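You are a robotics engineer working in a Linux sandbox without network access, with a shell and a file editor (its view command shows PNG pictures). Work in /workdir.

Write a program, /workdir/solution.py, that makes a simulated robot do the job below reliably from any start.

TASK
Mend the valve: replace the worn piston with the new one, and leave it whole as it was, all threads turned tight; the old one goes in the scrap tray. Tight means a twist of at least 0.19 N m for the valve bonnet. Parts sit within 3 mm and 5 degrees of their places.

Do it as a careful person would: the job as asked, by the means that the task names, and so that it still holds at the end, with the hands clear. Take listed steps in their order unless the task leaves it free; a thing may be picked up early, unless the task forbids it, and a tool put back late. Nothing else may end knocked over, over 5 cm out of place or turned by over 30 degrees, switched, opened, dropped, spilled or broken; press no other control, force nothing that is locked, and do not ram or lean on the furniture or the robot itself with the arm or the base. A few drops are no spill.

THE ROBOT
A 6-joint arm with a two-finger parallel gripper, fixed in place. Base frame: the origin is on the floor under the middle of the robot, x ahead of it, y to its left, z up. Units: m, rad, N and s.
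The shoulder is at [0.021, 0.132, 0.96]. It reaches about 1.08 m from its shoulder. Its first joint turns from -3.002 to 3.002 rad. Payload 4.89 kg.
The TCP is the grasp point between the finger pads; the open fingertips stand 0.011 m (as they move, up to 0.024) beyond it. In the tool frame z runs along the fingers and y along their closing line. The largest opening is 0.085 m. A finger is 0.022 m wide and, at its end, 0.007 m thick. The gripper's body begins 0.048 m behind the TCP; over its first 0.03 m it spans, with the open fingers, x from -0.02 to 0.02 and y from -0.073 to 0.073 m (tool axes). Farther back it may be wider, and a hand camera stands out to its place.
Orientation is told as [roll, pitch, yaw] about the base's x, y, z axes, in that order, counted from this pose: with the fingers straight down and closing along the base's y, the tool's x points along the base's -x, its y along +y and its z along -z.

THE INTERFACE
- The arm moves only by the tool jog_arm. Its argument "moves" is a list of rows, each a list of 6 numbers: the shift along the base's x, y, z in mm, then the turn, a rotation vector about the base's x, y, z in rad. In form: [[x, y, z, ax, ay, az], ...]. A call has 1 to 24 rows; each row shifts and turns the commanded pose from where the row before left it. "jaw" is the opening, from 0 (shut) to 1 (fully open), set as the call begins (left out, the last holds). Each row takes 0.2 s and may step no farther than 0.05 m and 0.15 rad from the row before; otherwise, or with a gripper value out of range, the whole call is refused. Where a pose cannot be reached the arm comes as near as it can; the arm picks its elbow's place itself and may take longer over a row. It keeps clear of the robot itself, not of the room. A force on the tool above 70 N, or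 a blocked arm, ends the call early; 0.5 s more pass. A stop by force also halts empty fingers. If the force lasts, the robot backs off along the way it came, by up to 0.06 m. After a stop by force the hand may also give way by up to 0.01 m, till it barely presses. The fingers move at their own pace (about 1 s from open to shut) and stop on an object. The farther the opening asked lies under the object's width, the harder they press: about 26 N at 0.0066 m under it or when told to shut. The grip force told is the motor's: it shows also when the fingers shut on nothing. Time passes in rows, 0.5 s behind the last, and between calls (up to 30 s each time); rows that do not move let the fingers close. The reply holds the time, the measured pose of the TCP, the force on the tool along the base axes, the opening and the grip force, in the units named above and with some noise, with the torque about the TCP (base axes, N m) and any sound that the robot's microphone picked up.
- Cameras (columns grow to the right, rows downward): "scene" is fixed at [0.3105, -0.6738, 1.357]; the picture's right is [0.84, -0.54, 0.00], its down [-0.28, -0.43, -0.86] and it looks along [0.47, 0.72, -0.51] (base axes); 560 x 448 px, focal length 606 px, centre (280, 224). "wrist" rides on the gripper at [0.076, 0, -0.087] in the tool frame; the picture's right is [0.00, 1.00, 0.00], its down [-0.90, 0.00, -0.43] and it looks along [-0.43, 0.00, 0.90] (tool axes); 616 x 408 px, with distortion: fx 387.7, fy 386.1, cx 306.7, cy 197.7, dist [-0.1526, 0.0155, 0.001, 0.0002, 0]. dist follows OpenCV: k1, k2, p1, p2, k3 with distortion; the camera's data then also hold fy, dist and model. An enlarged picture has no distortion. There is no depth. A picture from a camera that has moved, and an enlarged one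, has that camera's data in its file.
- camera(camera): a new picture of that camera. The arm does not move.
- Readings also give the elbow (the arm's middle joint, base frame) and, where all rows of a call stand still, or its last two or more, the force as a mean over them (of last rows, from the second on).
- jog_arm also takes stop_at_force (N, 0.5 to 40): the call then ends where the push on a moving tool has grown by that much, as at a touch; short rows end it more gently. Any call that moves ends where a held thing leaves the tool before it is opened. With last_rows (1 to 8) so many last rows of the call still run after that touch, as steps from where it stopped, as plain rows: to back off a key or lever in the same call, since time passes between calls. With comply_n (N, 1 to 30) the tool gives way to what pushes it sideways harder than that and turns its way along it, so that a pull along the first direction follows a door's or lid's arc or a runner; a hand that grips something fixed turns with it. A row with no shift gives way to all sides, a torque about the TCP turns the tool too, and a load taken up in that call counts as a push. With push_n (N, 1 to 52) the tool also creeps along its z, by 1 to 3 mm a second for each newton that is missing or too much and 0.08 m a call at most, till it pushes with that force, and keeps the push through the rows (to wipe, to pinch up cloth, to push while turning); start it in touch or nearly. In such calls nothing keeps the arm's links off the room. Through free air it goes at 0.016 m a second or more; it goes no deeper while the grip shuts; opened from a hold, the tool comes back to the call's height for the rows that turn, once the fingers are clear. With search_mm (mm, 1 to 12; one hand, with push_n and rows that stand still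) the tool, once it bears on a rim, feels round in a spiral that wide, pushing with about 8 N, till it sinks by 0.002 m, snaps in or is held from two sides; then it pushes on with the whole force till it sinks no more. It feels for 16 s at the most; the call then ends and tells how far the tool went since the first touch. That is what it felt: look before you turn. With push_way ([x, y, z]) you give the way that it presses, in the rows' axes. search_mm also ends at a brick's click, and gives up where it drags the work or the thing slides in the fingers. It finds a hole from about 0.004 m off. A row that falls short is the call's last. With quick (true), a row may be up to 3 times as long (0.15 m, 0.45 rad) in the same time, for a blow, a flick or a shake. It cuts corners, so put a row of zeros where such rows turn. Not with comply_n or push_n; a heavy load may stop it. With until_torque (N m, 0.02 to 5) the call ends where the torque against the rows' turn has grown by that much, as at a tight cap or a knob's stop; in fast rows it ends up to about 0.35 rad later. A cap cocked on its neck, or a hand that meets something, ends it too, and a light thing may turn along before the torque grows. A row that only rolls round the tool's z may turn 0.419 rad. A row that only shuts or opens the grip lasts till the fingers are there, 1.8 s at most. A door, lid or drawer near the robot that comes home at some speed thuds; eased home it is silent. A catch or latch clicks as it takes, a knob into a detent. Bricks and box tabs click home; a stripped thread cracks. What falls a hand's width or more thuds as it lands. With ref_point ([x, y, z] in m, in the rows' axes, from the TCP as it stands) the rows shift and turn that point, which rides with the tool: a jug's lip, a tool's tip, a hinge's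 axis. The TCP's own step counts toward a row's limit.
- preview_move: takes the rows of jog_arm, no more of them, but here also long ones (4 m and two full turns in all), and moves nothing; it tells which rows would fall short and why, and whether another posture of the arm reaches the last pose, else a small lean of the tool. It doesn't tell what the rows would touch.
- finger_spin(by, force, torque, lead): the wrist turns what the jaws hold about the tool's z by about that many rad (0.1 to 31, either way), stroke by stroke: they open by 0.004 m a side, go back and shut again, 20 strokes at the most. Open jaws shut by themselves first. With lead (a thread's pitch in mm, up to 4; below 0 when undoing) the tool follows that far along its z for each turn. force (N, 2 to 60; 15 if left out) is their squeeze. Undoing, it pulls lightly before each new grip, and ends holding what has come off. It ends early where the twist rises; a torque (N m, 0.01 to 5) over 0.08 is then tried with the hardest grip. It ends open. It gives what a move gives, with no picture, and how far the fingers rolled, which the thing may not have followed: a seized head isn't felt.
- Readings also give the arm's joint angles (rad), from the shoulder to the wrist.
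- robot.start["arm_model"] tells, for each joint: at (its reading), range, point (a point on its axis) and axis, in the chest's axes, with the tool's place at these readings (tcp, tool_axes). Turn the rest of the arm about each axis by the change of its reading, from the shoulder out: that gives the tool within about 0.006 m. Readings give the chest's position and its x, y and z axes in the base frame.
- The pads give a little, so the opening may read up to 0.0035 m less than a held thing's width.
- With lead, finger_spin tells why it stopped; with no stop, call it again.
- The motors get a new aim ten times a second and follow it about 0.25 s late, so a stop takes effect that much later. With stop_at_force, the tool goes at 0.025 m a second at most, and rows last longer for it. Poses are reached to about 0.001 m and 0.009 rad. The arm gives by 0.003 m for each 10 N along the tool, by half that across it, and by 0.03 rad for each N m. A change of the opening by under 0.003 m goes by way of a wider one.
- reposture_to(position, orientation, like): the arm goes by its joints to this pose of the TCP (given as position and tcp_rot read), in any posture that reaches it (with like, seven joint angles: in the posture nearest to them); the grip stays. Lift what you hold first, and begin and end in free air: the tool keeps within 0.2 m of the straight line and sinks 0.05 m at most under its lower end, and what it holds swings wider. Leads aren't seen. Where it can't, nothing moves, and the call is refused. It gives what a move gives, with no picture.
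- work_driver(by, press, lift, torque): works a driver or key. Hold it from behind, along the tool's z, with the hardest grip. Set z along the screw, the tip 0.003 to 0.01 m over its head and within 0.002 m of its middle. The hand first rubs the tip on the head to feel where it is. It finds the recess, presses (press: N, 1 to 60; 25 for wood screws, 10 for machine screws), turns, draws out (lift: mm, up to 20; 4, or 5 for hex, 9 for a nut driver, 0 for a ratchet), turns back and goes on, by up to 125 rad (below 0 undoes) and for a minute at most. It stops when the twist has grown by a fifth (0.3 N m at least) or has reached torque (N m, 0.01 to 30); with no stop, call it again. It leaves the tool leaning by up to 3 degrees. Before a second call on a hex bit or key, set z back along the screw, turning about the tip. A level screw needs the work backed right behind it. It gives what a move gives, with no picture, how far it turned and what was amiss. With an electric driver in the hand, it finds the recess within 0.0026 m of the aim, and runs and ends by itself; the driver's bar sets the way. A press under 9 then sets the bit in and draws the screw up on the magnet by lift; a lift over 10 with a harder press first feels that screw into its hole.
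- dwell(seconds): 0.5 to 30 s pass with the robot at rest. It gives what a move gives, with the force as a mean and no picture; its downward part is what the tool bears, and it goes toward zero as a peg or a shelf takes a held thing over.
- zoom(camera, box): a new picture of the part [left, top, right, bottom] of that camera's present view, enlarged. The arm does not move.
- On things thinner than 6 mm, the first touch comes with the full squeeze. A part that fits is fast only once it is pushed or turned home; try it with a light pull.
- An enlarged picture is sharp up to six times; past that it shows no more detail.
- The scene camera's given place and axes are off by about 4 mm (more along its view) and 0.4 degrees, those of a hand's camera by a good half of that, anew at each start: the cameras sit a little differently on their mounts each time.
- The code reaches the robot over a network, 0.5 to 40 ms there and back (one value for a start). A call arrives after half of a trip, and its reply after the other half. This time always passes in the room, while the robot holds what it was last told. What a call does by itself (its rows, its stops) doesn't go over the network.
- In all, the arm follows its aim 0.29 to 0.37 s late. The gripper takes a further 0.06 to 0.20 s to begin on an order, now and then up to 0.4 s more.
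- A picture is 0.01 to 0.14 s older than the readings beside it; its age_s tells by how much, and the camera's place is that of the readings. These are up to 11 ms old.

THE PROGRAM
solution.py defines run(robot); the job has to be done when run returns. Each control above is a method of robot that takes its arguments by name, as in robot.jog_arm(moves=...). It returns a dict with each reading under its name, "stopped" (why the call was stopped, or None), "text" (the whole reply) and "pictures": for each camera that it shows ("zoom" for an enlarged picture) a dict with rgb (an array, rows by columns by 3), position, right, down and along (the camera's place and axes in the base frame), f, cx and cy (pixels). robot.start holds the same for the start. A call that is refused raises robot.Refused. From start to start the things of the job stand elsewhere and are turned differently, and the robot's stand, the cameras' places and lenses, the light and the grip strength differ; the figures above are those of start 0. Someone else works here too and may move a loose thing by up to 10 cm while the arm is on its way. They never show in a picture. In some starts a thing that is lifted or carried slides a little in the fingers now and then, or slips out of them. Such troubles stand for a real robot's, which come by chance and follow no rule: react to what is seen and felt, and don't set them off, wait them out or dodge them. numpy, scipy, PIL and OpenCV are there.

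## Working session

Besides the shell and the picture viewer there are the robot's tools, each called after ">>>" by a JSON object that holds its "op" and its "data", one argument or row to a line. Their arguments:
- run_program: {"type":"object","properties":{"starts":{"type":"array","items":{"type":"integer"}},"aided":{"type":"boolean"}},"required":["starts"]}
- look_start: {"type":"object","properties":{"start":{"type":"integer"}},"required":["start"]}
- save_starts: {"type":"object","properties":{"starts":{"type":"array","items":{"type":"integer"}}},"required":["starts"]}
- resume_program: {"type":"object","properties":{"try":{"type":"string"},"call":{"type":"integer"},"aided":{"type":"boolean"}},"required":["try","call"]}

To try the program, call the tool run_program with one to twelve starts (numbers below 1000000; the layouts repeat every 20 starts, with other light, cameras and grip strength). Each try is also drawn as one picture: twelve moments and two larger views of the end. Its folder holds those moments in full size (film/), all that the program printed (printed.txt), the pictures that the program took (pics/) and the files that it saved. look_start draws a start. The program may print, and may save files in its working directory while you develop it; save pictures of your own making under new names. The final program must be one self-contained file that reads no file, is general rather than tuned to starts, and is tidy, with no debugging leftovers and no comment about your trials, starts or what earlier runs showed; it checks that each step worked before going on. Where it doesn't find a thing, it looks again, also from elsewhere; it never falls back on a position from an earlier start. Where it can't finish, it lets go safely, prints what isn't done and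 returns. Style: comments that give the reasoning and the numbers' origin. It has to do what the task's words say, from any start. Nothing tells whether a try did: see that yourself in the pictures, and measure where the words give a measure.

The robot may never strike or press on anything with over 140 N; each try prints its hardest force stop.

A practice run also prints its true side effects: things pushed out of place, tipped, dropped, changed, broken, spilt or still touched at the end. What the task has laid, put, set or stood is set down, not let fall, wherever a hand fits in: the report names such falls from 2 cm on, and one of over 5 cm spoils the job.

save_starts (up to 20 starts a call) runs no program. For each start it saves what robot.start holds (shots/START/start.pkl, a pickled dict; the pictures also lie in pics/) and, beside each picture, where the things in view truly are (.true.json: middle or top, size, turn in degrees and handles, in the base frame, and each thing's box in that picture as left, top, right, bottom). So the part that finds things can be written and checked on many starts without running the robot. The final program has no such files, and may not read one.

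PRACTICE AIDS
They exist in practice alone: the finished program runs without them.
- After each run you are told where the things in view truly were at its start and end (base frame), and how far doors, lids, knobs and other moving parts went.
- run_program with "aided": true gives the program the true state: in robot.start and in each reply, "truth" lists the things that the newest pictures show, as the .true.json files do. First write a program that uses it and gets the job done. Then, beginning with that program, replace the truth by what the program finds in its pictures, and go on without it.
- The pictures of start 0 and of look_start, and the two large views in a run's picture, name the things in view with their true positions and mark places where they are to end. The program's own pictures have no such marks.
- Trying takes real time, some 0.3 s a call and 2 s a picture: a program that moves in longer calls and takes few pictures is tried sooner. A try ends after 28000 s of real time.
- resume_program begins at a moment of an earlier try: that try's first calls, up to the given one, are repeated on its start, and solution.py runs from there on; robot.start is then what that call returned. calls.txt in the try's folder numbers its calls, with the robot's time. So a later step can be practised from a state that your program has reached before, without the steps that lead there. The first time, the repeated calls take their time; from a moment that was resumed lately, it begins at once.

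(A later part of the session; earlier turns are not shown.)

```bash
cd /workdir && ls && wc -l src/*.py && cat build.sh && cat cfg.py && cat src/a_head.py src/b_geom.py
```

```text
__pycache__
aided.py
b1.txt
bench.py
bm.py
brk.py
build.sh
cases.pkl
cases.py
cfg.py
data.py
dev.py
drops.sh
droptest.py
e1.py
e2.py
e3.py
e4.py
e5.py
ed.py
exp.py
g1.py
harness.py
inject.py
last.sh
ld.sh
lg.sh
mont.py
nat.py
pics
runs
shots
showlog.py
sol.py
solution.py
src
src_bak1
start0
t1.py
t10.py
t11.py
t12.py
t13.py
t14.py
t2.py
t3.py
t4.py
t5.py
t6.py
t7.py
t8.py
t9.py
v
vis.py
   31 src/a_head.py
  182 src/b_geom.py
  252 src/c_pic.py
  185 src/d_fit.py
  157 src/e_bench.py
  126 src/f_arm.py
  591 src/g_job.py
 1524 total
#!/bin/bash
# build.sh [harness...]  -> sol.py (clean) and solution.py (clean + harness files)
cd /workdir; cat src/a_head.py src/b_geom.py src/c_pic.py src/d_fit.py src/e_bench.py src/f_arm.py src/g_job.py > sol.py
cat sol.py "$@" > solution.py; python -m py_compile solution.py && wc -l sol.py
SEED=4; NMAX=5; PER_PART=1; HIGH=0.045; FRONT=False; P_DROP={"other":0.6,"rose":0.2}
"""Mend the flush valve: take it apart, swap the worn piston for the new one, rebuild it.

The order is the one on the leaflet beside the valve: piston, spring, bonnet, rose, knob, and the
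reverse for taking apart.  The wrist camera is first calibrated on the valve's base plate.  Every
loose part is looked at before it is gripped, and every fitted part is felt for its height.

Units are m, rad, N and s, in the base frame, unless a name or comment says mm.  A hand pose is
(x, y, z, roll, pitch, yaw), as the robot reports it.
"""
import contextlib
import functools
import itertools
import math
from dataclasses import dataclass

import cv2
import numpy as np
from scipy import ndimage, optimize, sparse
from scipy.sparse import csgraph
from scipy.spatial import KDTree
from scipy.spatial.transform import Rotation

UP = np.array([0.0, 0.0, 1.0])


class Trouble(Exception):
    """The job cannot go on; the text says why."""


class Mishap(Exception):
    """The part in the fingers is no longer held as it should be; the text says what it did."""


# --------------------------------------------------------------------------------------- shapes

NOMINAL_TABLE = 0.74                            # first guess; the plate fit measures the height
PLATE = np.array([0.1103, 0.2205, 0.0064])      # the valve's base plate, across and along the pipe
SCREWS = np.array([0.09, 0.2, 0.0])             # the rectangle of its four screw heads
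PIPE = np.array([0.04, 0.2, 0.055])             # box round the pipe, its nuts and its brackets
BODY = ((0, 0), (30, 0), (30, 60), (26, 60), (26, 71), (0, 71))     # valve body, as Part.profile
TRAY = np.array([0.15, 0.11, 0.035])
TRAY_FLOOR = 0.004
LEAFLET = np.array([0.3, 0.42, 0.27])           # depth with its prop, width and height


@dataclass(frozen=True, eq=False)
class Part:
    """A round part of the valve.  The sizes are measured on the parts themselves."""

    name: str
    material: str
    profile: tuple          # (radius, height) in mm, from the foot outward, up, and inward
    seat: float             # height of its foot over the table when it is home
    grip: float             # TCP over the foot: the pads then clear the next wider step
    width: float            # diameter between the pads
    feeler: float = 0.0     # opening at which the fingertips land on its top
    spot: tuple = (0.13, 0.1)   # where to lay it out: this far in front of and beside the valve
    mirror: bool = False    # polished: it shows the table wherever it reflects downward
    socket: float = 0.0     # radius of the dark hole in its foot
    coil: bool = False      # wound from wire: half see-through, and alike at both ends
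    tilt: int = 180         # degrees from upright within which it is looked for after a fall

    @property
    def height(self):
        return max(z for _, z in self.profile) / 1000

    @property
    def radius(self):
        return max(r for r, _ in self.profile) / 1000


PISTON = ((0, 0), (18, 0), (21, 4), (21, 34), (8, 34), (8, 62), (0, 62))
WORN = Part("worn piston", "brown", PISTON, 0.026, 0.071, 0.016)
NEW = Part("new piston", "blue", PISTON, 0.026, 0.071, 0.016)
SPRING = Part("spring", "steel", ((10, 0), (13, 0), (13, 26), (10, 26), (10, 0)),
              0.060, 0.037, 0.026, feeler=0.021, spot=(0.0, 0.17), coil=True, tilt=90)
BONNET = Part("bonnet", "brass",
              ((0, 0), (29.5, 0), (29.5, 16), (19, 16), (19, 34), (6, 34), (6, 50), (0, 50)),
              0.060, 0.040, 0.038, spot=(0.0, 0.27))
ROSE = Part("rose", "steel",
            ((20, 12), (50, 0), (52, 0), (52, 4), (44, 11), (25, 15), (25, 29), (20, 29), (20, 12)),
            0.066, 0.040, 0.050, feeler=0.040, spot=(0.135, 0.1), mirror=True, tilt=60)
KNOB = Part("knob", "steel", ((0, 0), (23, 0), (23, 18), (22, 21.5), (19, 24), (0, 24)),
            0.096, 0.0255, 0.046, spot=(0.09, 0.25), mirror=True, socket=0.006)

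THREAD_PITCH = 0.002
THREAD_LENGTH = 0.006       # the bonnet takes three turns from first touch to its seat
LENS = np.array([-0.076, 0.0, 0.087])       # wrist camera from the TCP, with the fingers down


@dataclass
class Place:
    """Where a part is: the middle of its bounding cylinder, and the way from foot to top."""

    centre: np.ndarray
    axis: np.ndarray

    @property
    def upright(self):
        return self.axis[2] > math.cos(0.3)


def standing(part, foot):
    return Place(np.asarray(foot) + part.height / 2 * UP, UP)


def axis_from(tilt, heading):
    return Rotation.from_euler("yz", [tilt, heading]).apply(UP)


def turn_to(axis):
    """A rotation matrix that takes the vertical to `axis`."""
    tilt, heading = math.acos(np.clip(axis[2], -1, 1)), math.atan2(axis[1], axis[0])
    return Rotation.from_euler("zyz", [-heading, tilt, heading]).as_matrix()


def attitude(pose):
    return Rotation.from_euler("xyz", pose[..., 3:])


def within_reach(poses):
    """The poses, drawn in toward the robot as far as the arm needs; lengths from the arm's model.

    A low pose counts as 0.17 m over the table, as the hand has to rise that far to pass the valve.
    """
    poses = np.array(poses, float)
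    up = attitude(poses).apply(UP).T
    for _ in range(3):
        x, y = poses.T[0] + 0.242 * up[0] - 0.06, poses.T[1] + 0.242 * up[1]    # the wrist
        z = np.maximum(poses.T[2], NOMINAL_TABLE + 0.17) + 0.242 * up[2] - 0.96
        out = np.sqrt(x ** 2 + y ** 2 - 0.134 ** 2)
        heading = np.arctan2(y, x) - np.arctan2(0.134, out)                     # the first joint
        lean = np.arctan2(up[0] * np.cos(heading) + up[1] * np.sin(heading), up[2])
        # Upper arm and forearm span 0.817 m; the last joint turns 3.05 rad each way.
        short = np.maximum(np.hypot(out - 0.1 * np.cos(lean), z + 0.1 * np.sin(lean)) - 0.812, 0)
        poses.T[:2] -= short * np.array([x, y]) / out
        poses.T[5] = np.clip(poses.T[5], heading - 2.97, heading + 2.97)
    return poses


def reachable(poses):
    return np.abs(within_reach(poses) - poses).max(axis=-1) < 1e-4


@functools.cache
def surface(profile, step):
    """Points about `step` apart on a turned profile, with their normals and areas."""
    points, normals, areas = [], [], []
    for start, end in itertools.pairwise(np.array(profile) / 1000):
        length = np.linalg.norm(end - start)
        run, rise = (end - start) / length
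        rings = math.ceil(length / step)
        for ring in range(rings):
            r, z = start + (end - start) * (ring + 0.5) / rings
            count = max(6, math.ceil(2 * math.pi * r / step))
            angles = (np.arange(count) + ring / 2) * 2 * math.pi / count
            outward = np.c_[np.cos(angles), np.sin(angles), np.zeros(count)]
            points.append(r * outward + z * UP)
            normals.append(rise * outward - run * UP)
            areas.append(np.full(count, 2 * math.pi * r * length / rings / count))
    return np.vstack(points), np.vstack(normals), np.concatenate(areas)


@functools.cache
def rims(part, step):
    """Points on the circles that show as lines: the profile's corners, or a coil's turns."""
    circles = [(1000 * part.radius, z) for z in range(1, 26, 4)] if part.coil else part.profile
    points = []
    for r, z in set(circles):
        angles = np.arange(0, 2 * math.pi, 1000 * step / max(r, 1e-9))[:None if r else 0]
        points.append(np.c_[r * np.cos(angles), r * np.sin(angles), np.full(len(angles), z)])
    return np.vstack(points) / 1000


def part_points(part, place, step=0.003):
    points = surface(part.profile, step)[0] - part.height / 2 * UP
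    return place.centre + points @ turn_to(place.axis).T


def box_points(size, foot, yaw=0.0, step=0.004):
    """Points on the faces of a box that stands on `foot`."""
    spans = [np.linspace(-0.5, 0.5, math.ceil(side / step) + 1) for side in size]
    points = np.stack(np.meshgrid(*spans), axis=-1).reshape(-1, 3)
    points = (points[np.abs(points).max(axis=1) == 0.5] + UP / 2) * size
    return foot + Rotation.from_rotvec(yaw * UP).apply(points)


def fingertip(opening):
    """How far the fingertips stand beyond the TCP: they swing on links 57 mm long."""
    return math.sqrt(0.0571 ** 2 - (opening / 2 - 0.005) ** 2) - 0.033


@functools.cache
def hand_points(opening):
    """Points on fingers, linkage, wrist and camera, from the TCP with the fingers down."""
    half, tip = opening / 2, -fingertip(opening)
    # Cuts through one side of the gripper: height, inner face, outer face, half width.
    cuts = np.array([
        (tip, half, half + 0.007, 0.011), (tip + 0.013, half, half + 0.008, 0.011),
        (tip + 0.025, half, half + 0.015, 0.011), (tip + 0.038, half, half + 0.016, 0.013),
        (tip + 0.046, half, half + 0.031, 0.02), (0.048, 0, half / 3 + 0.058, 0.02),
        (0.078, 0, 0.073, 0.02)])
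    points = []
    for z in np.arange(tip, 0.078, 0.004):
        inner, outer, wide = (np.interp(z, cuts[:, 0], cuts[:, k]) for k in (1, 2, 3))
        for side in (1, -1):
            points.append(box_points(np.array([2 * wide, outer - inner, 0.0]),
                                     [0, side * (inner + outer) / 2, z], step=0.006))
    wrist = ((0, 70), (42, 70), (42, 190), (60, 190), (60, 300), (0, 300))
    points.append(surface(wrist, 0.008)[0])
    points.append(box_points(np.array([0.035, 0.05, 0.065]), [0.052, 0, 0.095], step=0.007))  # plug
    points.append(box_points(np.array([0.05, 0.044, 0.04]), LENS + [-0.003, 0, -0.01], step=0.007))
    return np.vstack(points)
```

```bash
cd /workdir && cat src/f_arm.py
```

```text
# -------------------------------------------------------------------------------------- the arm

OPEN = 0.085
YAW_LIMIT = 2.6     # the last joint turns 3.05 rad each way, and the first uses up to 0.4 of that
STILL = [0.0] * 6


def rows_between(start, goal, pace):
    """Rows for jog_arm from pose to pose.  Going by the angles keeps the wrist inside its range."""
    count = max(math.ceil(np.linalg.norm((goal - start)[:3]) / pace - 1e-6),
                math.ceil(np.abs((goal - start)[3:]).sum() / 0.145 - 1e-3), 0)
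    return [[*1000 * (b - a)[:3], *(attitude(b) * attitude(a).inv()).as_rotvec()]
            for a, b in itertools.pairwise(np.linspace(start, goal, count + 1))]


def at_height(pose, z):
    return np.r_[pose[:2], z, pose[3:]]


class Arm:
    """Absolute moves on top of jog_arm's relative ones, and a watch on what the fingers hold."""

    def __init__(self, robot):
        self.robot, self.reading = robot, robot.start
        self.aim = self.pose        # the commanded pose, which the rows count from
        self.hold = None            # the opening while a part is held

    @property
    def pose(self):
        return np.r_[self.reading["position"], self.reading["tcp_rot"]]

    @property
    def opening(self):
        return self.reading["opening"]

    def jog(self, rows, **options):
        """Runs up to 24 rows and tells whether something ended them early."""
        rows = np.array(rows, float)
        self.reading = self.robot.jog_arm(moves=rows.tolist(), **options)
        stopped = self.reading["stopped"] or ""
        start, turn = self.aim, attitude(self.aim)
        for row in rows:
            turn = Rotation.from_rotvec(row[3:]) * turn
        self.aim = np.r_[start[:3] + rows[:, :3].sum(axis=0) / 1000, turn.as_euler("xyz")]
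        if "row's line" in stopped:
            line = (self.aim - start)[:3] / np.linalg.norm((self.aim - start)[:3])
            self.aim[:3] = start[:3] + line * (line @ (self.pose - start)[:3])
        elif stopped or "push_n" in options or not self.is_at(self.aim, 0.008):
            self.aim = self.pose    # after a stop, or out of reach, the robot counts from here
        if self.hold is not None and (self.opening < self.hold - 0.004 or "left the" in stopped):
            self.hold = None
            raise Mishap("slipped")
        return bool(stopped)

    def is_at(self, pose, within):
        error = np.abs(self.pose - pose)
        return error[:3].max() < within and error[3:].max() < 8 * within

    def move(self, *poses, pace=0.045, opening=None):
        """Goes through the poses in free air, `pace` per row, and lets the arm come to rest."""
        rows = []
        for start, goal in itertools.pairwise([self.aim, *within_reach(poses)]):
            rows += rows_between(start, goal, pace)
        rows += [STILL] * 2
        options = {} if opening is None else {"jaw": min(opening / OPEN, 1.0)}
        for first in range(0, len(rows), 24):
            if self.jog(rows[first:first + 24], **options):
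                raise Trouble("the arm met something on its way")
            if "out of reach" in self.reading["text"]:
                raise Trouble("the way leads out of the arm's reach")

    def settle(self, pose):
        """Friction in the joints leaves up to 1.5 mm; asking for the rest again removes it."""
        for _ in range(3):
            shift = (pose - self.pose)[:3]
            turn = (attitude(pose) * attitude(self.pose).inv()).as_rotvec()
            if (np.abs(shift) < [0.0005, 0.0005, 0.001]).all() and np.abs(turn).max() < 0.008:
                break
            self.jog([0.8 * np.r_[np.clip(1000 * shift, -8, 8), np.clip(turn, -0.05, 0.05)]])

    def feel(self, z, force):
        """Goes straight up or down to that height, gently; True if that force ended it first."""
        way = z - self.aim[2]
        count = int(np.clip(abs(way) / 0.003, 1, 24))
        return self.jog([[0, 0, 1000 * way / count, 0, 0, 0]] * count, stop_at_force=force)

    def search(self, force):
        """Feels round for the hole under the held part and pushes it in."""
        self.jog([STILL] * 2, push_n=force, search_mm=5)

    def resists_pull(self):
        """Whether the held part is fast.  The pull grows by 1.5 N a step, and ends at 3 N."""
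        start, fast = at_height(self.aim, self.pose[2]), False
        self.move(start)
        while not fast and self.aim[2] < start[2] + 0.005:
            self.jog([[0, 0, 0.5, 0, 0, 0]] + [STILL] * 4)
            fast = self.reading["mean force"][2] < -3
        self.move(start)
        return fast

    def spin(self, angle, on_thread=False, **options):
        """Turns about the vertical, counter-clockwise from above, following the thread if asked."""
        count = max(1, math.ceil(abs(angle) / 0.4))
        rise = 1000 * THREAD_PITCH * angle / (2 * math.pi) if on_thread else 0.0
        return self.jog([[0, 0, rise / count, 0, 0, angle / count]] * count, **options)

    def jaws(self, opening):
        self.hold = None
        self.jog([STILL], jaw=min(opening / OPEN, 1.0))

    def shut_on(self, width, slack=0.003):
        """Shuts the fingers; True if they now hold something of that width."""
        self.jaws(0.0)
        if -slack - 0.0015 < self.opening - width < slack:      # the pads give a little
            self.hold = self.opening
        return self.hold is not None

    def twist(self):
        """Torque on the hand about the vertical: a mean, as single readings scatter by 0.03."""
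        readings = []
        for _ in range(3):
            self.jog([STILL])
            readings.append(self.reading["wrist_torque"][2])
        return np.mean(readings)
```

```bash
cd /workdir && cat src/g_job.py
```

```text
# -------------------------------------------------------------------------------------- the job

NEAR, MIDWAY, FAR = 0.25, 0.3, 0.45     # camera to table: for a part, plate or tray, overview
BACKWARD = 2.5              # at this yaw the camera looks back toward the robot
ROOM = 0.024                # the fingers open by this much more than the part is wide
CLEARANCE = 0.012           # a carried part passes this far over everything
TIGHT = 0.32                # N m; 0.19 is asked, and the bonnet came undone at about 0.35
TRIES = 5


@dataclass
class Grip:
    pose: np.ndarray
    width: float
    end: tuple | None = None    # the angles to set the part down at, unless it is gripped for use
    cost: float = 0.0
    slack: float = 0.003        # by how much the part may turn out wider or thinner


class Mechanic:
    def __init__(self, robot):
        self.robot, self.arm = robot, Arm(robot)
        self.rest = self.arm.pose   # well clear of the table and all that is on it
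        self.bench = None
        self.mount, self.tint = np.zeros(6), None
        self.part = None            # the part in the fingers
        self.load = None            # its points, in the hand's axes
        self.doubtful = set()       # parts that may not be standing upright on the table
        # The camera's told place and the TCP reading disagree by about 1 mm.  The fingers go by
        # the TCP reading, so the camera is placed from that, by its lever in its own axes.
        first = Picture(robot.start["pictures"]["wrist"], tint=np.zeros(2))
        self.lever = first.told_axes @ (first.told_origin - self.arm.pose[:3])

    # ---- moving

    def bulk(self, opening):
        """Points of the hand and of what it holds."""
        points = hand_points(round(min(opening, OPEN), 3))
        return points if self.part is None else np.vstack([points, self.load])

    def travel(self, goal, opening):
        """Takes the empty hand over everything to the goal, or as low over it as is safe."""
        arm, heights = self.arm, self.bench.heights(spread=2)
        points = np.vstack([self.bulk(arm.opening), self.bulk(opening)])
        way = np.abs(goal - arm.aim) @ [1, 1, 0, 0.1, 0.1, 0.1]
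        poses = within_reach(np.linspace(arm.aim, goal, 2 + int(way / 0.01)))
        floors = [floor_at(heights, pose, points) + 0.015 for pose in poses]
        # A thing that has been moved is not on the map; 0.11 m clears the tallest loose one.
        top = max(*floors, self.bench.table + 0.11 if way > 0.01 else 0)
        if arm.aim[2] < top - 0.015:
            arm.move(at_height(arm.aim, top))
        poses[:, 2] = np.linspace(arm.aim[2], max(top, goal[2]), len(poses))
        arm.move(*poses[4::4], poses[-1], at_height(poses[-1], max(floors[-1], goal[2])),
                 opening=opening)

    def carry(self, goal):
        """Takes the held part over the goal, all the way as low as the things on the table allow."""
        arm, heights = self.arm, self.bench.heights(spread=2)
        if self.part is WORN:       # it keeps above the tray's walls, in case the tray is moved
            heights = np.maximum(heights, self.bench.table + TRAY[2])
        points = self.bulk(arm.opening)
        route = self.bench.route(arm.aim, goal, floor_map(heights, arm.aim, points),
                                 rolls=self.part is not ROSE)
        count = max(len(route), math.ceil(np.abs(goal - arm.aim)[3:].sum() / 0.04))
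        poses = np.linspace(arm.aim, goal, count)
        for k in (0, 1):
            poses[:, k] = np.interp(np.linspace(0, 1, count), np.linspace(0, 1, len(route)),
                                    route[:, k])
        poses = within_reach(poses)
        floors = np.array([floor_at(heights, pose, points) for pose in poses])
        # The arm follows 0.3 s late and cuts corners, so each rise is a ramp that ends 15 mm early.
        apart = np.linalg.norm(poses[:, None, :2] - poses[:, :2], axis=2)
        poses[:, 2] = (floors - 2 * np.maximum(apart - 0.015, 0)).max(axis=1) + CLEARANCE
        arm.move(poses[0], pace=0.02)
        arm.move(*poses[3::3], poses[-1], pace=0.022)

    def free_spot(self, wish, angles, points, radius):
        """The pose nearest to `wish` where these points can come down to the bare table."""
        bench = self.bench
        floor = floor_map(bench.heights(spread=3), np.r_[0, 0, 0, angles], points)
        free = (floor < floor.min() + 0.001) & (bench.room() > radius + 0.045) & reach_map(angles)
        if not free.any():
            raise Trouble("no free place on the table")
        spot = GRID[free][np.argmin(np.linalg.norm(GRID[free] - wish, axis=1))]
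        return np.r_[spot, floor.min(), angles]

    # ---- looking

    def picture(self):
        reply = self.robot.camera(camera="wrist")
        raw, pose = dict(reply["pictures"]["wrist"]), self.arm.pose
        raw["position"] = pose[:3] + self.lever @ [raw["right"], raw["down"], raw["along"]]
        points = self.bulk(self.arm.opening)
        fingers = pose[:3] + attitude(pose).apply(points[points[:, 2] < 0.045])
        picture = Picture(raw, self.mount, self.tint, fingers)
        if self.tint is None:
            self.tint = picture.tint
        return picture

    def view_pose(self, point, distance, angles):
        """The pose that shows the point above the fingers, 18 degrees from the tool's axis."""
        turn = Rotation.from_euler("xyz", angles)
        offset = turn.apply(LENS + distance * axis_from(math.radians(162), 0))
        return within_reach(np.r_[point - offset, angles])  # from nearer in, the point still shows

    def look(self, xy, distance, angles=(0, 0, 0)):
        point = np.r_[xy[:2], self.bench.table + 0.02]
        self.travel(self.view_pose(point, distance, angles), OPEN)
        return self.picture()

    def overview_points(self, sideways):
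        """Where to aim to see the table from its front edge to the leaflet."""
        return [self.bench.valve[:2] + [dx, dy]
                for k, dy in enumerate(sideways) for dx in (-0.16, 0.02)[::(-1) ** k]]

    def find_valve(self):
        """Spots the plate, then calibrates the camera on it from all sides."""
        arm = self.arm
        rough = spot_plate(Picture(self.robot.start["pictures"]["scene"]))
        guesses = [] if rough is None else [rough[:2]]
        guesses += [np.array([x, y]) for x in (0.8, 0.6) for y in (0.0, -0.35, 0.35)]
        for guess in guesses:
            # Nothing is mapped yet, so the hand keeps above the leaflet's top.
            pose = self.view_pose(np.r_[guess, NOMINAL_TABLE], FAR, (0, 0, 0))
            arm.move(at_height(arm.aim, max(arm.aim[2], pose[2])), pose, opening=OPEN)
            pictures = [self.picture()]
            valve = spot_plate(pictures[0])
            if valve is not None:
                break
            self.tint = None
        else:
            raise Trouble("the valve is not to be seen")
        valve, _, _ = calibrate(pictures, valve, self.mount)
        self.bench = Bench(valve)
        self.bench.places = {part: self.bench.home(part)
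                             for part in (WORN, SPRING, BONNET, ROSE, KNOB)}
        # Leaning views tell heights and the camera's turn; turned ones tell its sideways offset.
        for angles in ((0.45, 0, 0), (-0.45, 0, 0), (0, 0, -1.57), (0, 0, 0), (0, 0, 1.57)):
            pictures.append(self.look(valve, MIDWAY, angles))
        valve, self.mount, matches = calibrate(pictures, valve, self.mount)
        if matches < 250:           # a good fit has about 600
            raise Trouble("the valve's plate does not match its model")
        self.bench.valve = valve
        self.bench.places = {part: self.bench.home(part) for part in self.bench.places}
        for picture in pictures:
            picture.mount = self.mount
            self.bench.note(picture)

    def survey(self):
        """Maps the table, and finds the tray and the new piston."""
        bench = self.bench
        pictures = [self.look(point, FAR) for point in self.overview_points((0.2, -0.2))]
        for picture in pictures:
            bench.note(picture)
        bench.outline_table()
        bench.tray = max(map(self.spot_tray, pictures), key=lambda match: match[1])[0]
        self.find_tray()
        blobs = [blob for picture in pictures for blob in self.blobs(NEW, picture)]
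        bench.places[NEW] = standing(NEW, np.r_[blobs[0] if blobs else bench.valve[:2], bench.table])
        self.find(NEW)

    def spot_tray(self, picture):
        return spot_box(picture, "red", TRAY, self.bench.table + TRAY[2])

    def find_tray(self):
        """Finds the tray: where it was, else on the whole table."""
        def candidates():
            yield self.bench.tray
            for point in [self.bench.tray, *self.overview_points((-0.2, -0.5, 0.2, 0.5))]:
                tray, score = self.spot_tray(self.look(point, FAR))
                if score > 0.2:
                    yield tray

        for xy in candidates():
            tray, score = self.spot_tray(self.look(xy, MIDWAY))
            if score > 0.55:        # a tray in full view reaches 0.8
                self.bench.tray = tray
                return
        raise Trouble("the scrap tray is not to be seen")

    def blobs(self, part, picture):
        return self.bench.sighting(part, picture).blobs(self.bench.table + 0.02)

    def examine(self, part, xy):
        """Looks closely at a spot where the part may be; returns its place or None."""
        bench = self.bench
        # The views as (pitch, yaw), so chosen that neither the pipe nor the leaflet is behind it.
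        if bench.at_valve(xy):
            views = [(0, 0), (-0.45, 0.8), (-0.45, 0), (-0.45, -0.8)]
        elif bench.leaflet[cells(xy + [0.05, 0])] > 0:
            views = [(0, BACKWARD), (-0.3, 1.57), (-0.3, -1.57), (0, -BACKWARD)]
        else:
            views = [(0, 0), (-0.3, 1.57), (-0.3, 0), (-0.3, -1.57)]
        sightings = [bench.sighting(part, self.look(xy, NEAR, (0, *views[0])))]
        blobs = [blob for blob in sightings[0].blobs(bench.table + 0.02)
                 if math.dist(blob, xy) < 0.035]
        if not blobs and not bench.at_valve(xy):    # on the valve it may show only from the side
            return None
        xy = blobs[0] if blobs else xy
        plain, quality = fit_part(sightings, xy, bench.ground(xy), any_way=False)
        # Standing parts reach 0.85 and fallen ones 0.7 at most; a coil reaches 0.7 and 0.55.
        if part not in self.doubtful and quality > (0.63 if part.coil else 0.78):
            return plain
        sightings += [bench.sighting(part, self.look(xy, NEAR, (0, *view))) for view in views[1:]]
        place, quality = fit_part(sightings, xy, bench.table, any_way=True)
        if quality < 0.5:
            return None
        if part.coil and place.axis[2] < 0:
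            place.axis = -place.axis
        if place.upright and math.dist(place.centre, plain.centre) < 0.004:
            self.doubtful.discard(part)
            return plain            # the more exact of the two, as its height is given
        return place

    def find(self, part):
        """Finds a loose part: where it was, else on the whole table, outward from there."""
        bench = self.bench
        last_seen = bench.places.pop(part).centre[:2]
        points = sorted(self.overview_points((-0.5, -0.2, 0.2, 0.5)),
                        key=lambda point: math.dist(point, last_seen))

        def candidates():
            yield last_seen
            yield from self.blobs(part, self.look(last_seen, FAR))[:3]
            for yaw in (BACKWARD, -BACKWARD):       # the gap between the valve and the leaflet
                gap = self.look(bench.valve[:2] + [0.12, 0], MIDWAY, (0, 0, yaw))
                yield from self.blobs(part, gap)[:3]
            for point in points:
                yield from self.blobs(part, self.look(point, FAR))[:3]
            yield bench.valve[:2]

        place = next(filter(None, (self.examine(part, xy) for xy in candidates())), None)
        if place is None:
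            if part not in self.doubtful or math.dist(last_seen, bench.valve[:2]) > 0.12:
                raise Trouble(f"the {part.name} is not to be seen")
            # Brass on brass and steel on steel hardly show, so the fingers have to try the seat.
            place = bench.home(part)
        bench.places[part] = place
        return place

    def check_table(self):
        """Sees that the loose parts are where the map has them, as others work here too."""
        bench, pictures = self.bench, []
        for part, place in list(bench.places.items()):
            if part is WORN or part in self.doubtful or bench.at_valve(place.centre):
                continue
            if not any(bench.sighting(part, picture).confirms(place) for picture in pictures):
                pictures.append(self.look(place.centre, FAR))
                if not bench.sighting(part, pictures[-1]).confirms(place):
                    self.find(part)

    # ---- gripping and letting go

    def pinch(self, part, place, grip):
        """Comes down round the part and grips it; False if the fingers do not meet its width."""
        arm, pose, opening = self.arm, grip.pose, min(grip.width + ROOM, OPEN)
        # The fingers stop over the part and feel their way down from there.
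        over = part_points(part, place)[:, 2].max() + fingertip(opening) + 0.01
        self.travel(at_height(pose, max(over, pose[2])), opening)
        arm.settle(at_height(pose, arm.aim[2]))
        if not arm.feel(pose[2], 8):
            arm.settle(pose)
            if arm.shut_on(grip.width, grip.slack):
                self.part = part
                self.load = attitude(pose).inv().apply(part_points(part, place) - pose[:3])
                del self.bench.places[part]
                return True
            arm.jaws(opening)
        arm.move(at_height(arm.aim, arm.aim[2] + 0.06))
        return False

    def lift(self):
        """Raises the held part till it is free.  The knob's catch lets go at about 8 N."""
        arm = self.arm
        clear = floor_at(self.bench.heights(spread=2), arm.aim, self.load)
        if arm.feel(max(clear, arm.aim[2]) + 0.002, 25):
            raise Mishap("is caught")

    def let_go(self):
        """Opens the fingers and enters the part where they leave it."""
        arm, part = self.arm, self.part
        self.bench.places[part] = standing(part, arm.pose[:3] - part.grip * UP)
        self.part = None
        arm.jaws(arm.opening + 0.02)

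    def set_down(self):
        """Lowers the held part till it touches, and lets go."""
        lowest = floor_at(np.full(GRID.shape[:2], self.bench.table), self.arm.aim, self.load)
        if not self.arm.feel(lowest - 0.02, 3):
            raise Mishap("is gone")
        self.let_go()

    def recover(self, mishap):
        """Frees the hand, and notes that the part lies somewhere near."""
        arm, part = self.arm, self.part
        arm.hold, self.part = None, None
        arm.jaws(0.0)
        if arm.opening > 0.004:     # it is still between the fingers, and must not fall
            arm.feel(self.bench.table + 0.025, 3)
        print(f"the {part.name} {mishap}")
        self.doubtful.add(part)
        self.bench.places[part] = standing(part, np.r_[arm.pose[:2], self.bench.table])
        arm.jaws(min(arm.opening + 0.02, OPEN))
        arm.move(at_height(arm.aim, max(arm.aim[2] + 0.03, self.bench.table + 0.15)))
        self.robot.dwell(seconds=4)     # a round part may still be rolling

    def fetch(self, part):
        """Grips a part upright, wherever it is.  One that has fallen over is stood up first."""
        bench, failed = self.bench, []

        def worth_trying(grip):
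            return reachable(grip.pose) and not any(
                (np.abs(grip.pose - pose) < [0.015] * 3 + [0.3] * 3).all() for pose in failed)

        for _ in range(2 * TRIES):
            if part in self.doubtful or not bench.on_seat(part):
                self.find(part)
            place, seated = bench.places[part], bench.on_seat(part)
            if seated:
                place, grips = bench.home(part), self.seat_grips(part)
            else:
                grips = self.upright_grips(part, place) + self.leaning_grips(part, place)
            grip = next(filter(worth_trying, grips), None)
            if grip is None:
                break
            if not self.pinch(part, place, grip):
                failed.append(grip.pose)
                self.doubtful.add(part)
                continue
            if seated and part is BONNET:
                self.unscrew()
            self.lift()
            if grip.end is None:
                return
            self.stand_up(grip)
        raise Trouble(f"the {part.name} cannot be gripped")

    def seat_grips(self, part):
        """Ways to grip a part on its seat.  A bonnet that fell back rests on its thread's start."""
        rise = THREAD_LENGTH * (part is BONNET and part in self.doubtful)
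        tcp = self.seat_pose(part)[:3] + rise * UP
        return [Grip(np.r_[tcp, 0, 0, yaw], part.width) for yaw in (0, 1.57, -0.8, 0.8)]

    def upright_grips(self, part, place):
        """Ways to grip a standing part from straight above, the roomiest first."""
        tcp = place.centre + (part.grip - part.height / 2) * UP
        heights, points = self.bench.heights(spread=1, without=part), self.bulk(part.width + ROOM)
        poses = [np.r_[tcp, 0, 0, yaw] for yaw in (0, 0.5, -0.5, 1, -1, 1.57, -1.57)]
        poses.sort(key=lambda pose: max(floor_at(heights, pose, points), tcp[2] - 0.001))
        return [Grip(pose, part.width) for pose in poses if place.upright]

    def leaning_grips(self, part, place):
        """Ways to grip a part that has fallen over or is too far off, the best first."""
        heights = self.bench.heights(spread=1, without=part)
        heading = math.atan2(place.axis[1], place.axis[0])
        yaws = (heading + np.arange(12) * math.pi / 6 + math.pi) % (2 * math.pi) - math.pi
        grips = []
        for yaw in yaws[np.abs(yaws) < YAW_LIMIT]:
            for pitch in np.radians(np.arange(-40, 41, 10)):
                ways = self.grips_at(part, place, heights, pitch, yaw)
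                grips += sorted(ways, key=lambda grip: grip.cost)[:1]
        return sorted(grips, key=lambda grip: grip.cost)

    def grips_at(self, part, place, heights, pitch, yaw):
        """Grips at these angles along the part's axis.  Their cost is in radians left to turn."""
        turn = Rotation.from_euler("xyz", [0, pitch, yaw])
        axis = Rotation.from_rotvec(-yaw * UP).apply(place.axis)
        by_sides = abs(axis[1]) < 0.15      # only then does pitching the hand stand it up
        lean = math.atan2(axis[0], axis[2])
        # The hand pitches farther one way, and a coil or an upturned part may go either way round.
        lean -= math.pi * (lean > 0.7) if part.coil else 2 * math.pi * (lean > 2.6)
        body = part_points(part, place, 0.002)
        for level in np.arange(0.004, part.height, 0.004) if by_sides else [part.height / 2]:
            # The fingertips reach 7 mm past the point at that level on the part's axis.
            point = place.centre + (level - part.height / 2) * place.axis
            load = turn.inv().apply(body - point)
            between = load[(np.abs(load[:, 0]) < 0.012) & (load[:, 2] > -0.007)]
            width = 2 * np.abs(between[:, 1]).max(initial=0.0)
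            if not 0.012 < width < OPEN - 0.012:
                continue
            rise = (fingertip(width) - 0.007) * UP
            pose = np.r_[point + turn.apply(rise), 0, pitch, yaw]
            points = np.vstack([self.bulk(width), self.bulk(width + ROOM)])
            blocked = max(floor_at(heights, pose, points) + 0.001 - pose[2], 0)
            cost = 200 * blocked + 0.1 * abs(pitch) + 0.02 * abs(yaw)
            if not by_sides:    # by its ends, which only gets it out of a corner
                yield Grip(pose, width, (0, 0, 0), cost + 2.5 + 4 * abs(axis[0]), slack=0.02)
                continue
            pressed = between[np.abs(between[:, 1]) > width / 2 - 0.0005]
            if np.abs(pressed[:, [0, 2]].mean(axis=0)).max() > 0.009:
                continue        # held by the pads' edges only
            # At a pitch of -40 degrees the camera comes near the table, at 62 the wrist.
            end = np.clip(pitch - lean, math.radians(-40), math.radians(62))
            ending = Rotation.from_rotvec([0, end, 0])
            spare = ending.apply(points)[:, 2].min() - ending.apply(load - rise)[:, 2].min()
            # A long line of contact near the part's middle keeps it from swinging.
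            hold = np.ptp(pressed @ turn.inv().apply(place.axis)) - abs(level - part.height / 2)
            cost += abs(lean + end - pitch) + 200 * max(0.001 - spare, 0) - 20 * hold
            # The wrist ends leaning sideways and away from the valve: no link then nears the table.
            yield Grip(pose, width, (0, end, self.free_side() * math.pi / 2), cost)

    def stand_up(self, grip):
        """Turns the held part toward upright, by up to 100 degrees, and sets it down in the open."""
        print(f"standing the {self.part.name} up")
        self.doubtful.add(self.part)
        wish = self.bench.valve[:2] + [-0.11, 0.25 * self.free_side()]
        self.carry(self.free_spot(wish, grip.end, self.bulk(grip.width + ROOM), self.part.radius))
        self.set_down()

    def free_side(self):
        """The side of the valve, as the sign of y, that the tray is not on."""
        return 1 if self.bench.tray[1] < self.bench.valve[1] else -1

    def lay_out(self):
        """Sets the held part down in a row in front of the valve, and sees that it stands."""
        part = self.part
        wish = self.bench.valve[:2] + np.multiply(part.spot, [-1, self.free_side()])
        self.carry(self.free_spot(wish, (0, 0, 0), self.bulk(part.width + ROOM), part.radius))
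        self.set_down()
        self.find(part)

    def lay_in_tray(self):
        """Sets the held part down in the tray or, if that is no longer there, on the table."""
        bench = self.bench
        # The place in the tray that is nearest to the robot, as the tray may be hard to reach.
        inside = GRID[bench.in_tray(GRID, self.part.radius + 0.024)]
        spot = inside[np.argmin(np.linalg.norm(inside, axis=1))]
        poses = np.array([np.r_[spot, 0, 0, pitch, 0] for pitch in (0, -0.2, -0.4, -0.6)])
        self.carry(poses[np.argmax(reachable(poses))])      # a leaning hand reaches farther
        picture = self.picture()
        table = picture.sample(picture.shows("table"), plan(bench.table + TRAY[2]))
        if table[bench.in_tray(GRID, 0.008)].mean() < 0.05:
            self.set_down()
        else:
            self.lay_out()

    # ---- work on the valve

    def seat_pose(self, part, yaw=0.0):
        return np.r_[self.bench.valve[:3] + (part.seat + part.grip) * UP, 0, 0, yaw]

    def regrip_bonnet(self, yaw):
        self.arm.jaws(BONNET.width + 0.012)
        self.arm.spin(yaw - self.arm.aim[5])
        if not self.arm.shut_on(BONNET.width):
            raise Mishap("has shifted")

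    def unscrew(self):
        """Turns the gripped bonnet till a light pull lifts it off."""
        arm = self.arm
        turns = THREAD_LENGTH / THREAD_PITCH
        for strokes in (math.ceil(turns * math.pi / YAW_LIMIT), 2, 2, 2):
            for _ in range(strokes):
                self.regrip_bonnet(-YAW_LIMIT)
                arm.spin(2 * YAW_LIMIT, on_thread=True)
            z = arm.aim[2]
            if not arm.feel(z + 0.008, 8):
                arm.spin(-arm.aim[5])
                return
            arm.move(at_height(arm.aim, min(z, self.seat_pose(BONNET)[2] + THREAD_LENGTH)))
        raise Trouble("the bonnet does not come undone")

    def screw_tight(self):
        """Screws the gripped bonnet down; True once it resists with the wanted twist."""
        arm = self.arm
        rest = arm.twist()
        arm.jog([[0, 0, -1, 0, 0, 0]])      # about 3 N, so that the thread takes
        for _ in range(10):
            if arm.aim[5] < -YAW_LIMIT + 0.5:
                self.regrip_bonnet(YAW_LIMIT)
            if not arm.spin(-YAW_LIMIT - arm.aim[5], on_thread=True, until_torque=0.15):
                continue
            twist = 0.0
            for _ in range(8):
                if arm.aim[5] < -YAW_LIMIT + 0.1:
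                    self.regrip_bonnet(0.0)
                arm.spin(-0.08)
                twist = max(twist, arm.twist() - rest)
                if twist > TIGHT:
                    return True
            if twist > 0.25:        # the fingers slide at about this twist when the grip is weak
                return True
        return False

    def take_off(self, part):
        """Gets the part onto the table, from its seat or from wherever it has fallen."""
        for _ in range(TRIES):
            try:
                self.check_table()
                self.fetch(part)
                return self.lay_out()
            except Mishap as mishap:
                self.recover(mishap)
        raise Trouble(f"the {part.name} could not be taken off")

    def scrap(self):
        """Gets the worn piston into the tray, from wherever it is, and sees it there."""
        bench = self.bench
        for _ in range(TRIES + 1):
            try:
                self.check_table()
                self.find_tray()
                if not bench.on_seat(WORN) and bench.in_tray(self.find(WORN).centre, 0.015):
                    return
                self.fetch(WORN)
                self.lay_in_tray()
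            except Mishap as mishap:
                self.recover(mishap)
        raise Trouble("the worn piston could not be put in the tray")

    def insert(self):
        """Lowers the held part onto its seat; False if it stays caught on top."""
        arm, part = self.arm, self.part
        seat = self.seat_pose(part)
        depth = seat[2] + (THREAD_LENGTH if part is BONNET else 0)
        self.carry(seat)
        arm.settle(at_height(seat, arm.aim[2]))
        # Brushing the rim may stop the hand too, so it goes on for as long as it gains depth.
        force, before = 12 if part is KNOB else 5, math.inf
        while depth + 0.0015 < arm.pose[2] < before - 0.001:
            before = arm.pose[2]
            arm.feel(depth - 0.005, force)
        if arm.pose[2] > depth + 0.004:
            arm.search(force + 3)
        # A part that has slid in the fingers is home while the hand is still some mm too high.
        return arm.pose[2] < depth + 0.008 and (part is not KNOB or arm.resists_pull())

    def is_seated(self, part):
        """Presses on the part's top with the fingertips, and checks the height of the touch."""
        arm = self.arm
        touch = at_height(self.seat_pose(part), self.bench.table + part.seat + part.height
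                          + fingertip(part.feeler))
        self.travel(touch, part.feeler)
        arm.jaws(part.feeler)
        arm.settle(at_height(touch, arm.aim[2]))
        arm.feel(touch[2] - 0.006, 5)
        error = arm.pose[2] - touch[2]
        arm.move(at_height(arm.aim, arm.aim[2] + 0.03))
        return abs(error) < 0.002

    def put_on(self, part):
        for _ in range(TRIES):
            try:
                self.check_table()
                self.fetch(part)
                if not self.insert():
                    self.doubtful.add(part)
                    self.lay_out()
                    continue
                tight = part is not BONNET or self.screw_tight()
                self.let_go()
                if self.is_seated(part) and tight:
                    self.bench.places[part] = self.bench.home(part)
                    return
                self.doubtful.add(part)
            except Mishap as mishap:
                self.recover(mishap)
            self.take_off(part)
        raise Trouble(f"the {part.name} does not go home")

    def withdraw(self):
        """Sets down whatever is still held, and takes the hand back to where it began."""
        arm = self.arm
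        with contextlib.suppress(Mishap):
            if self.part is not None:
                self.set_down()
        arm.jaws(min(arm.opening + 0.01, OPEN))
        with contextlib.suppress(Trouble):
            top = max(arm.aim[2], self.rest[2])
            arm.move(at_height(arm.aim, top), at_height(self.rest, top))


def run(robot):
    mechanic = Mechanic(robot)
    steps = [("find the valve", mechanic.find_valve), ("survey the table", mechanic.survey)]
    steps += [(f"take off the {part.name}", functools.partial(mechanic.take_off, part))
              for part in (KNOB, ROSE, BONNET, SPRING)]
    steps += [("put the worn piston in the tray", mechanic.scrap)]
    steps += [(f"fit the {part.name}", functools.partial(mechanic.put_on, part))
              for part in (NEW, SPRING, BONNET, ROSE, KNOB)]
    steps += [("check the tray", mechanic.scrap)]
    try:
        while steps:
            steps[0][1]()
            steps.pop(0)
        print("The valve is mended.")
    except (Trouble, robot.Refused) as trouble:
        print(f"Stopped: {trouble}.  Not done: {', '.join(name for name, _ in steps)}.")
    mechanic.withdraw()
```

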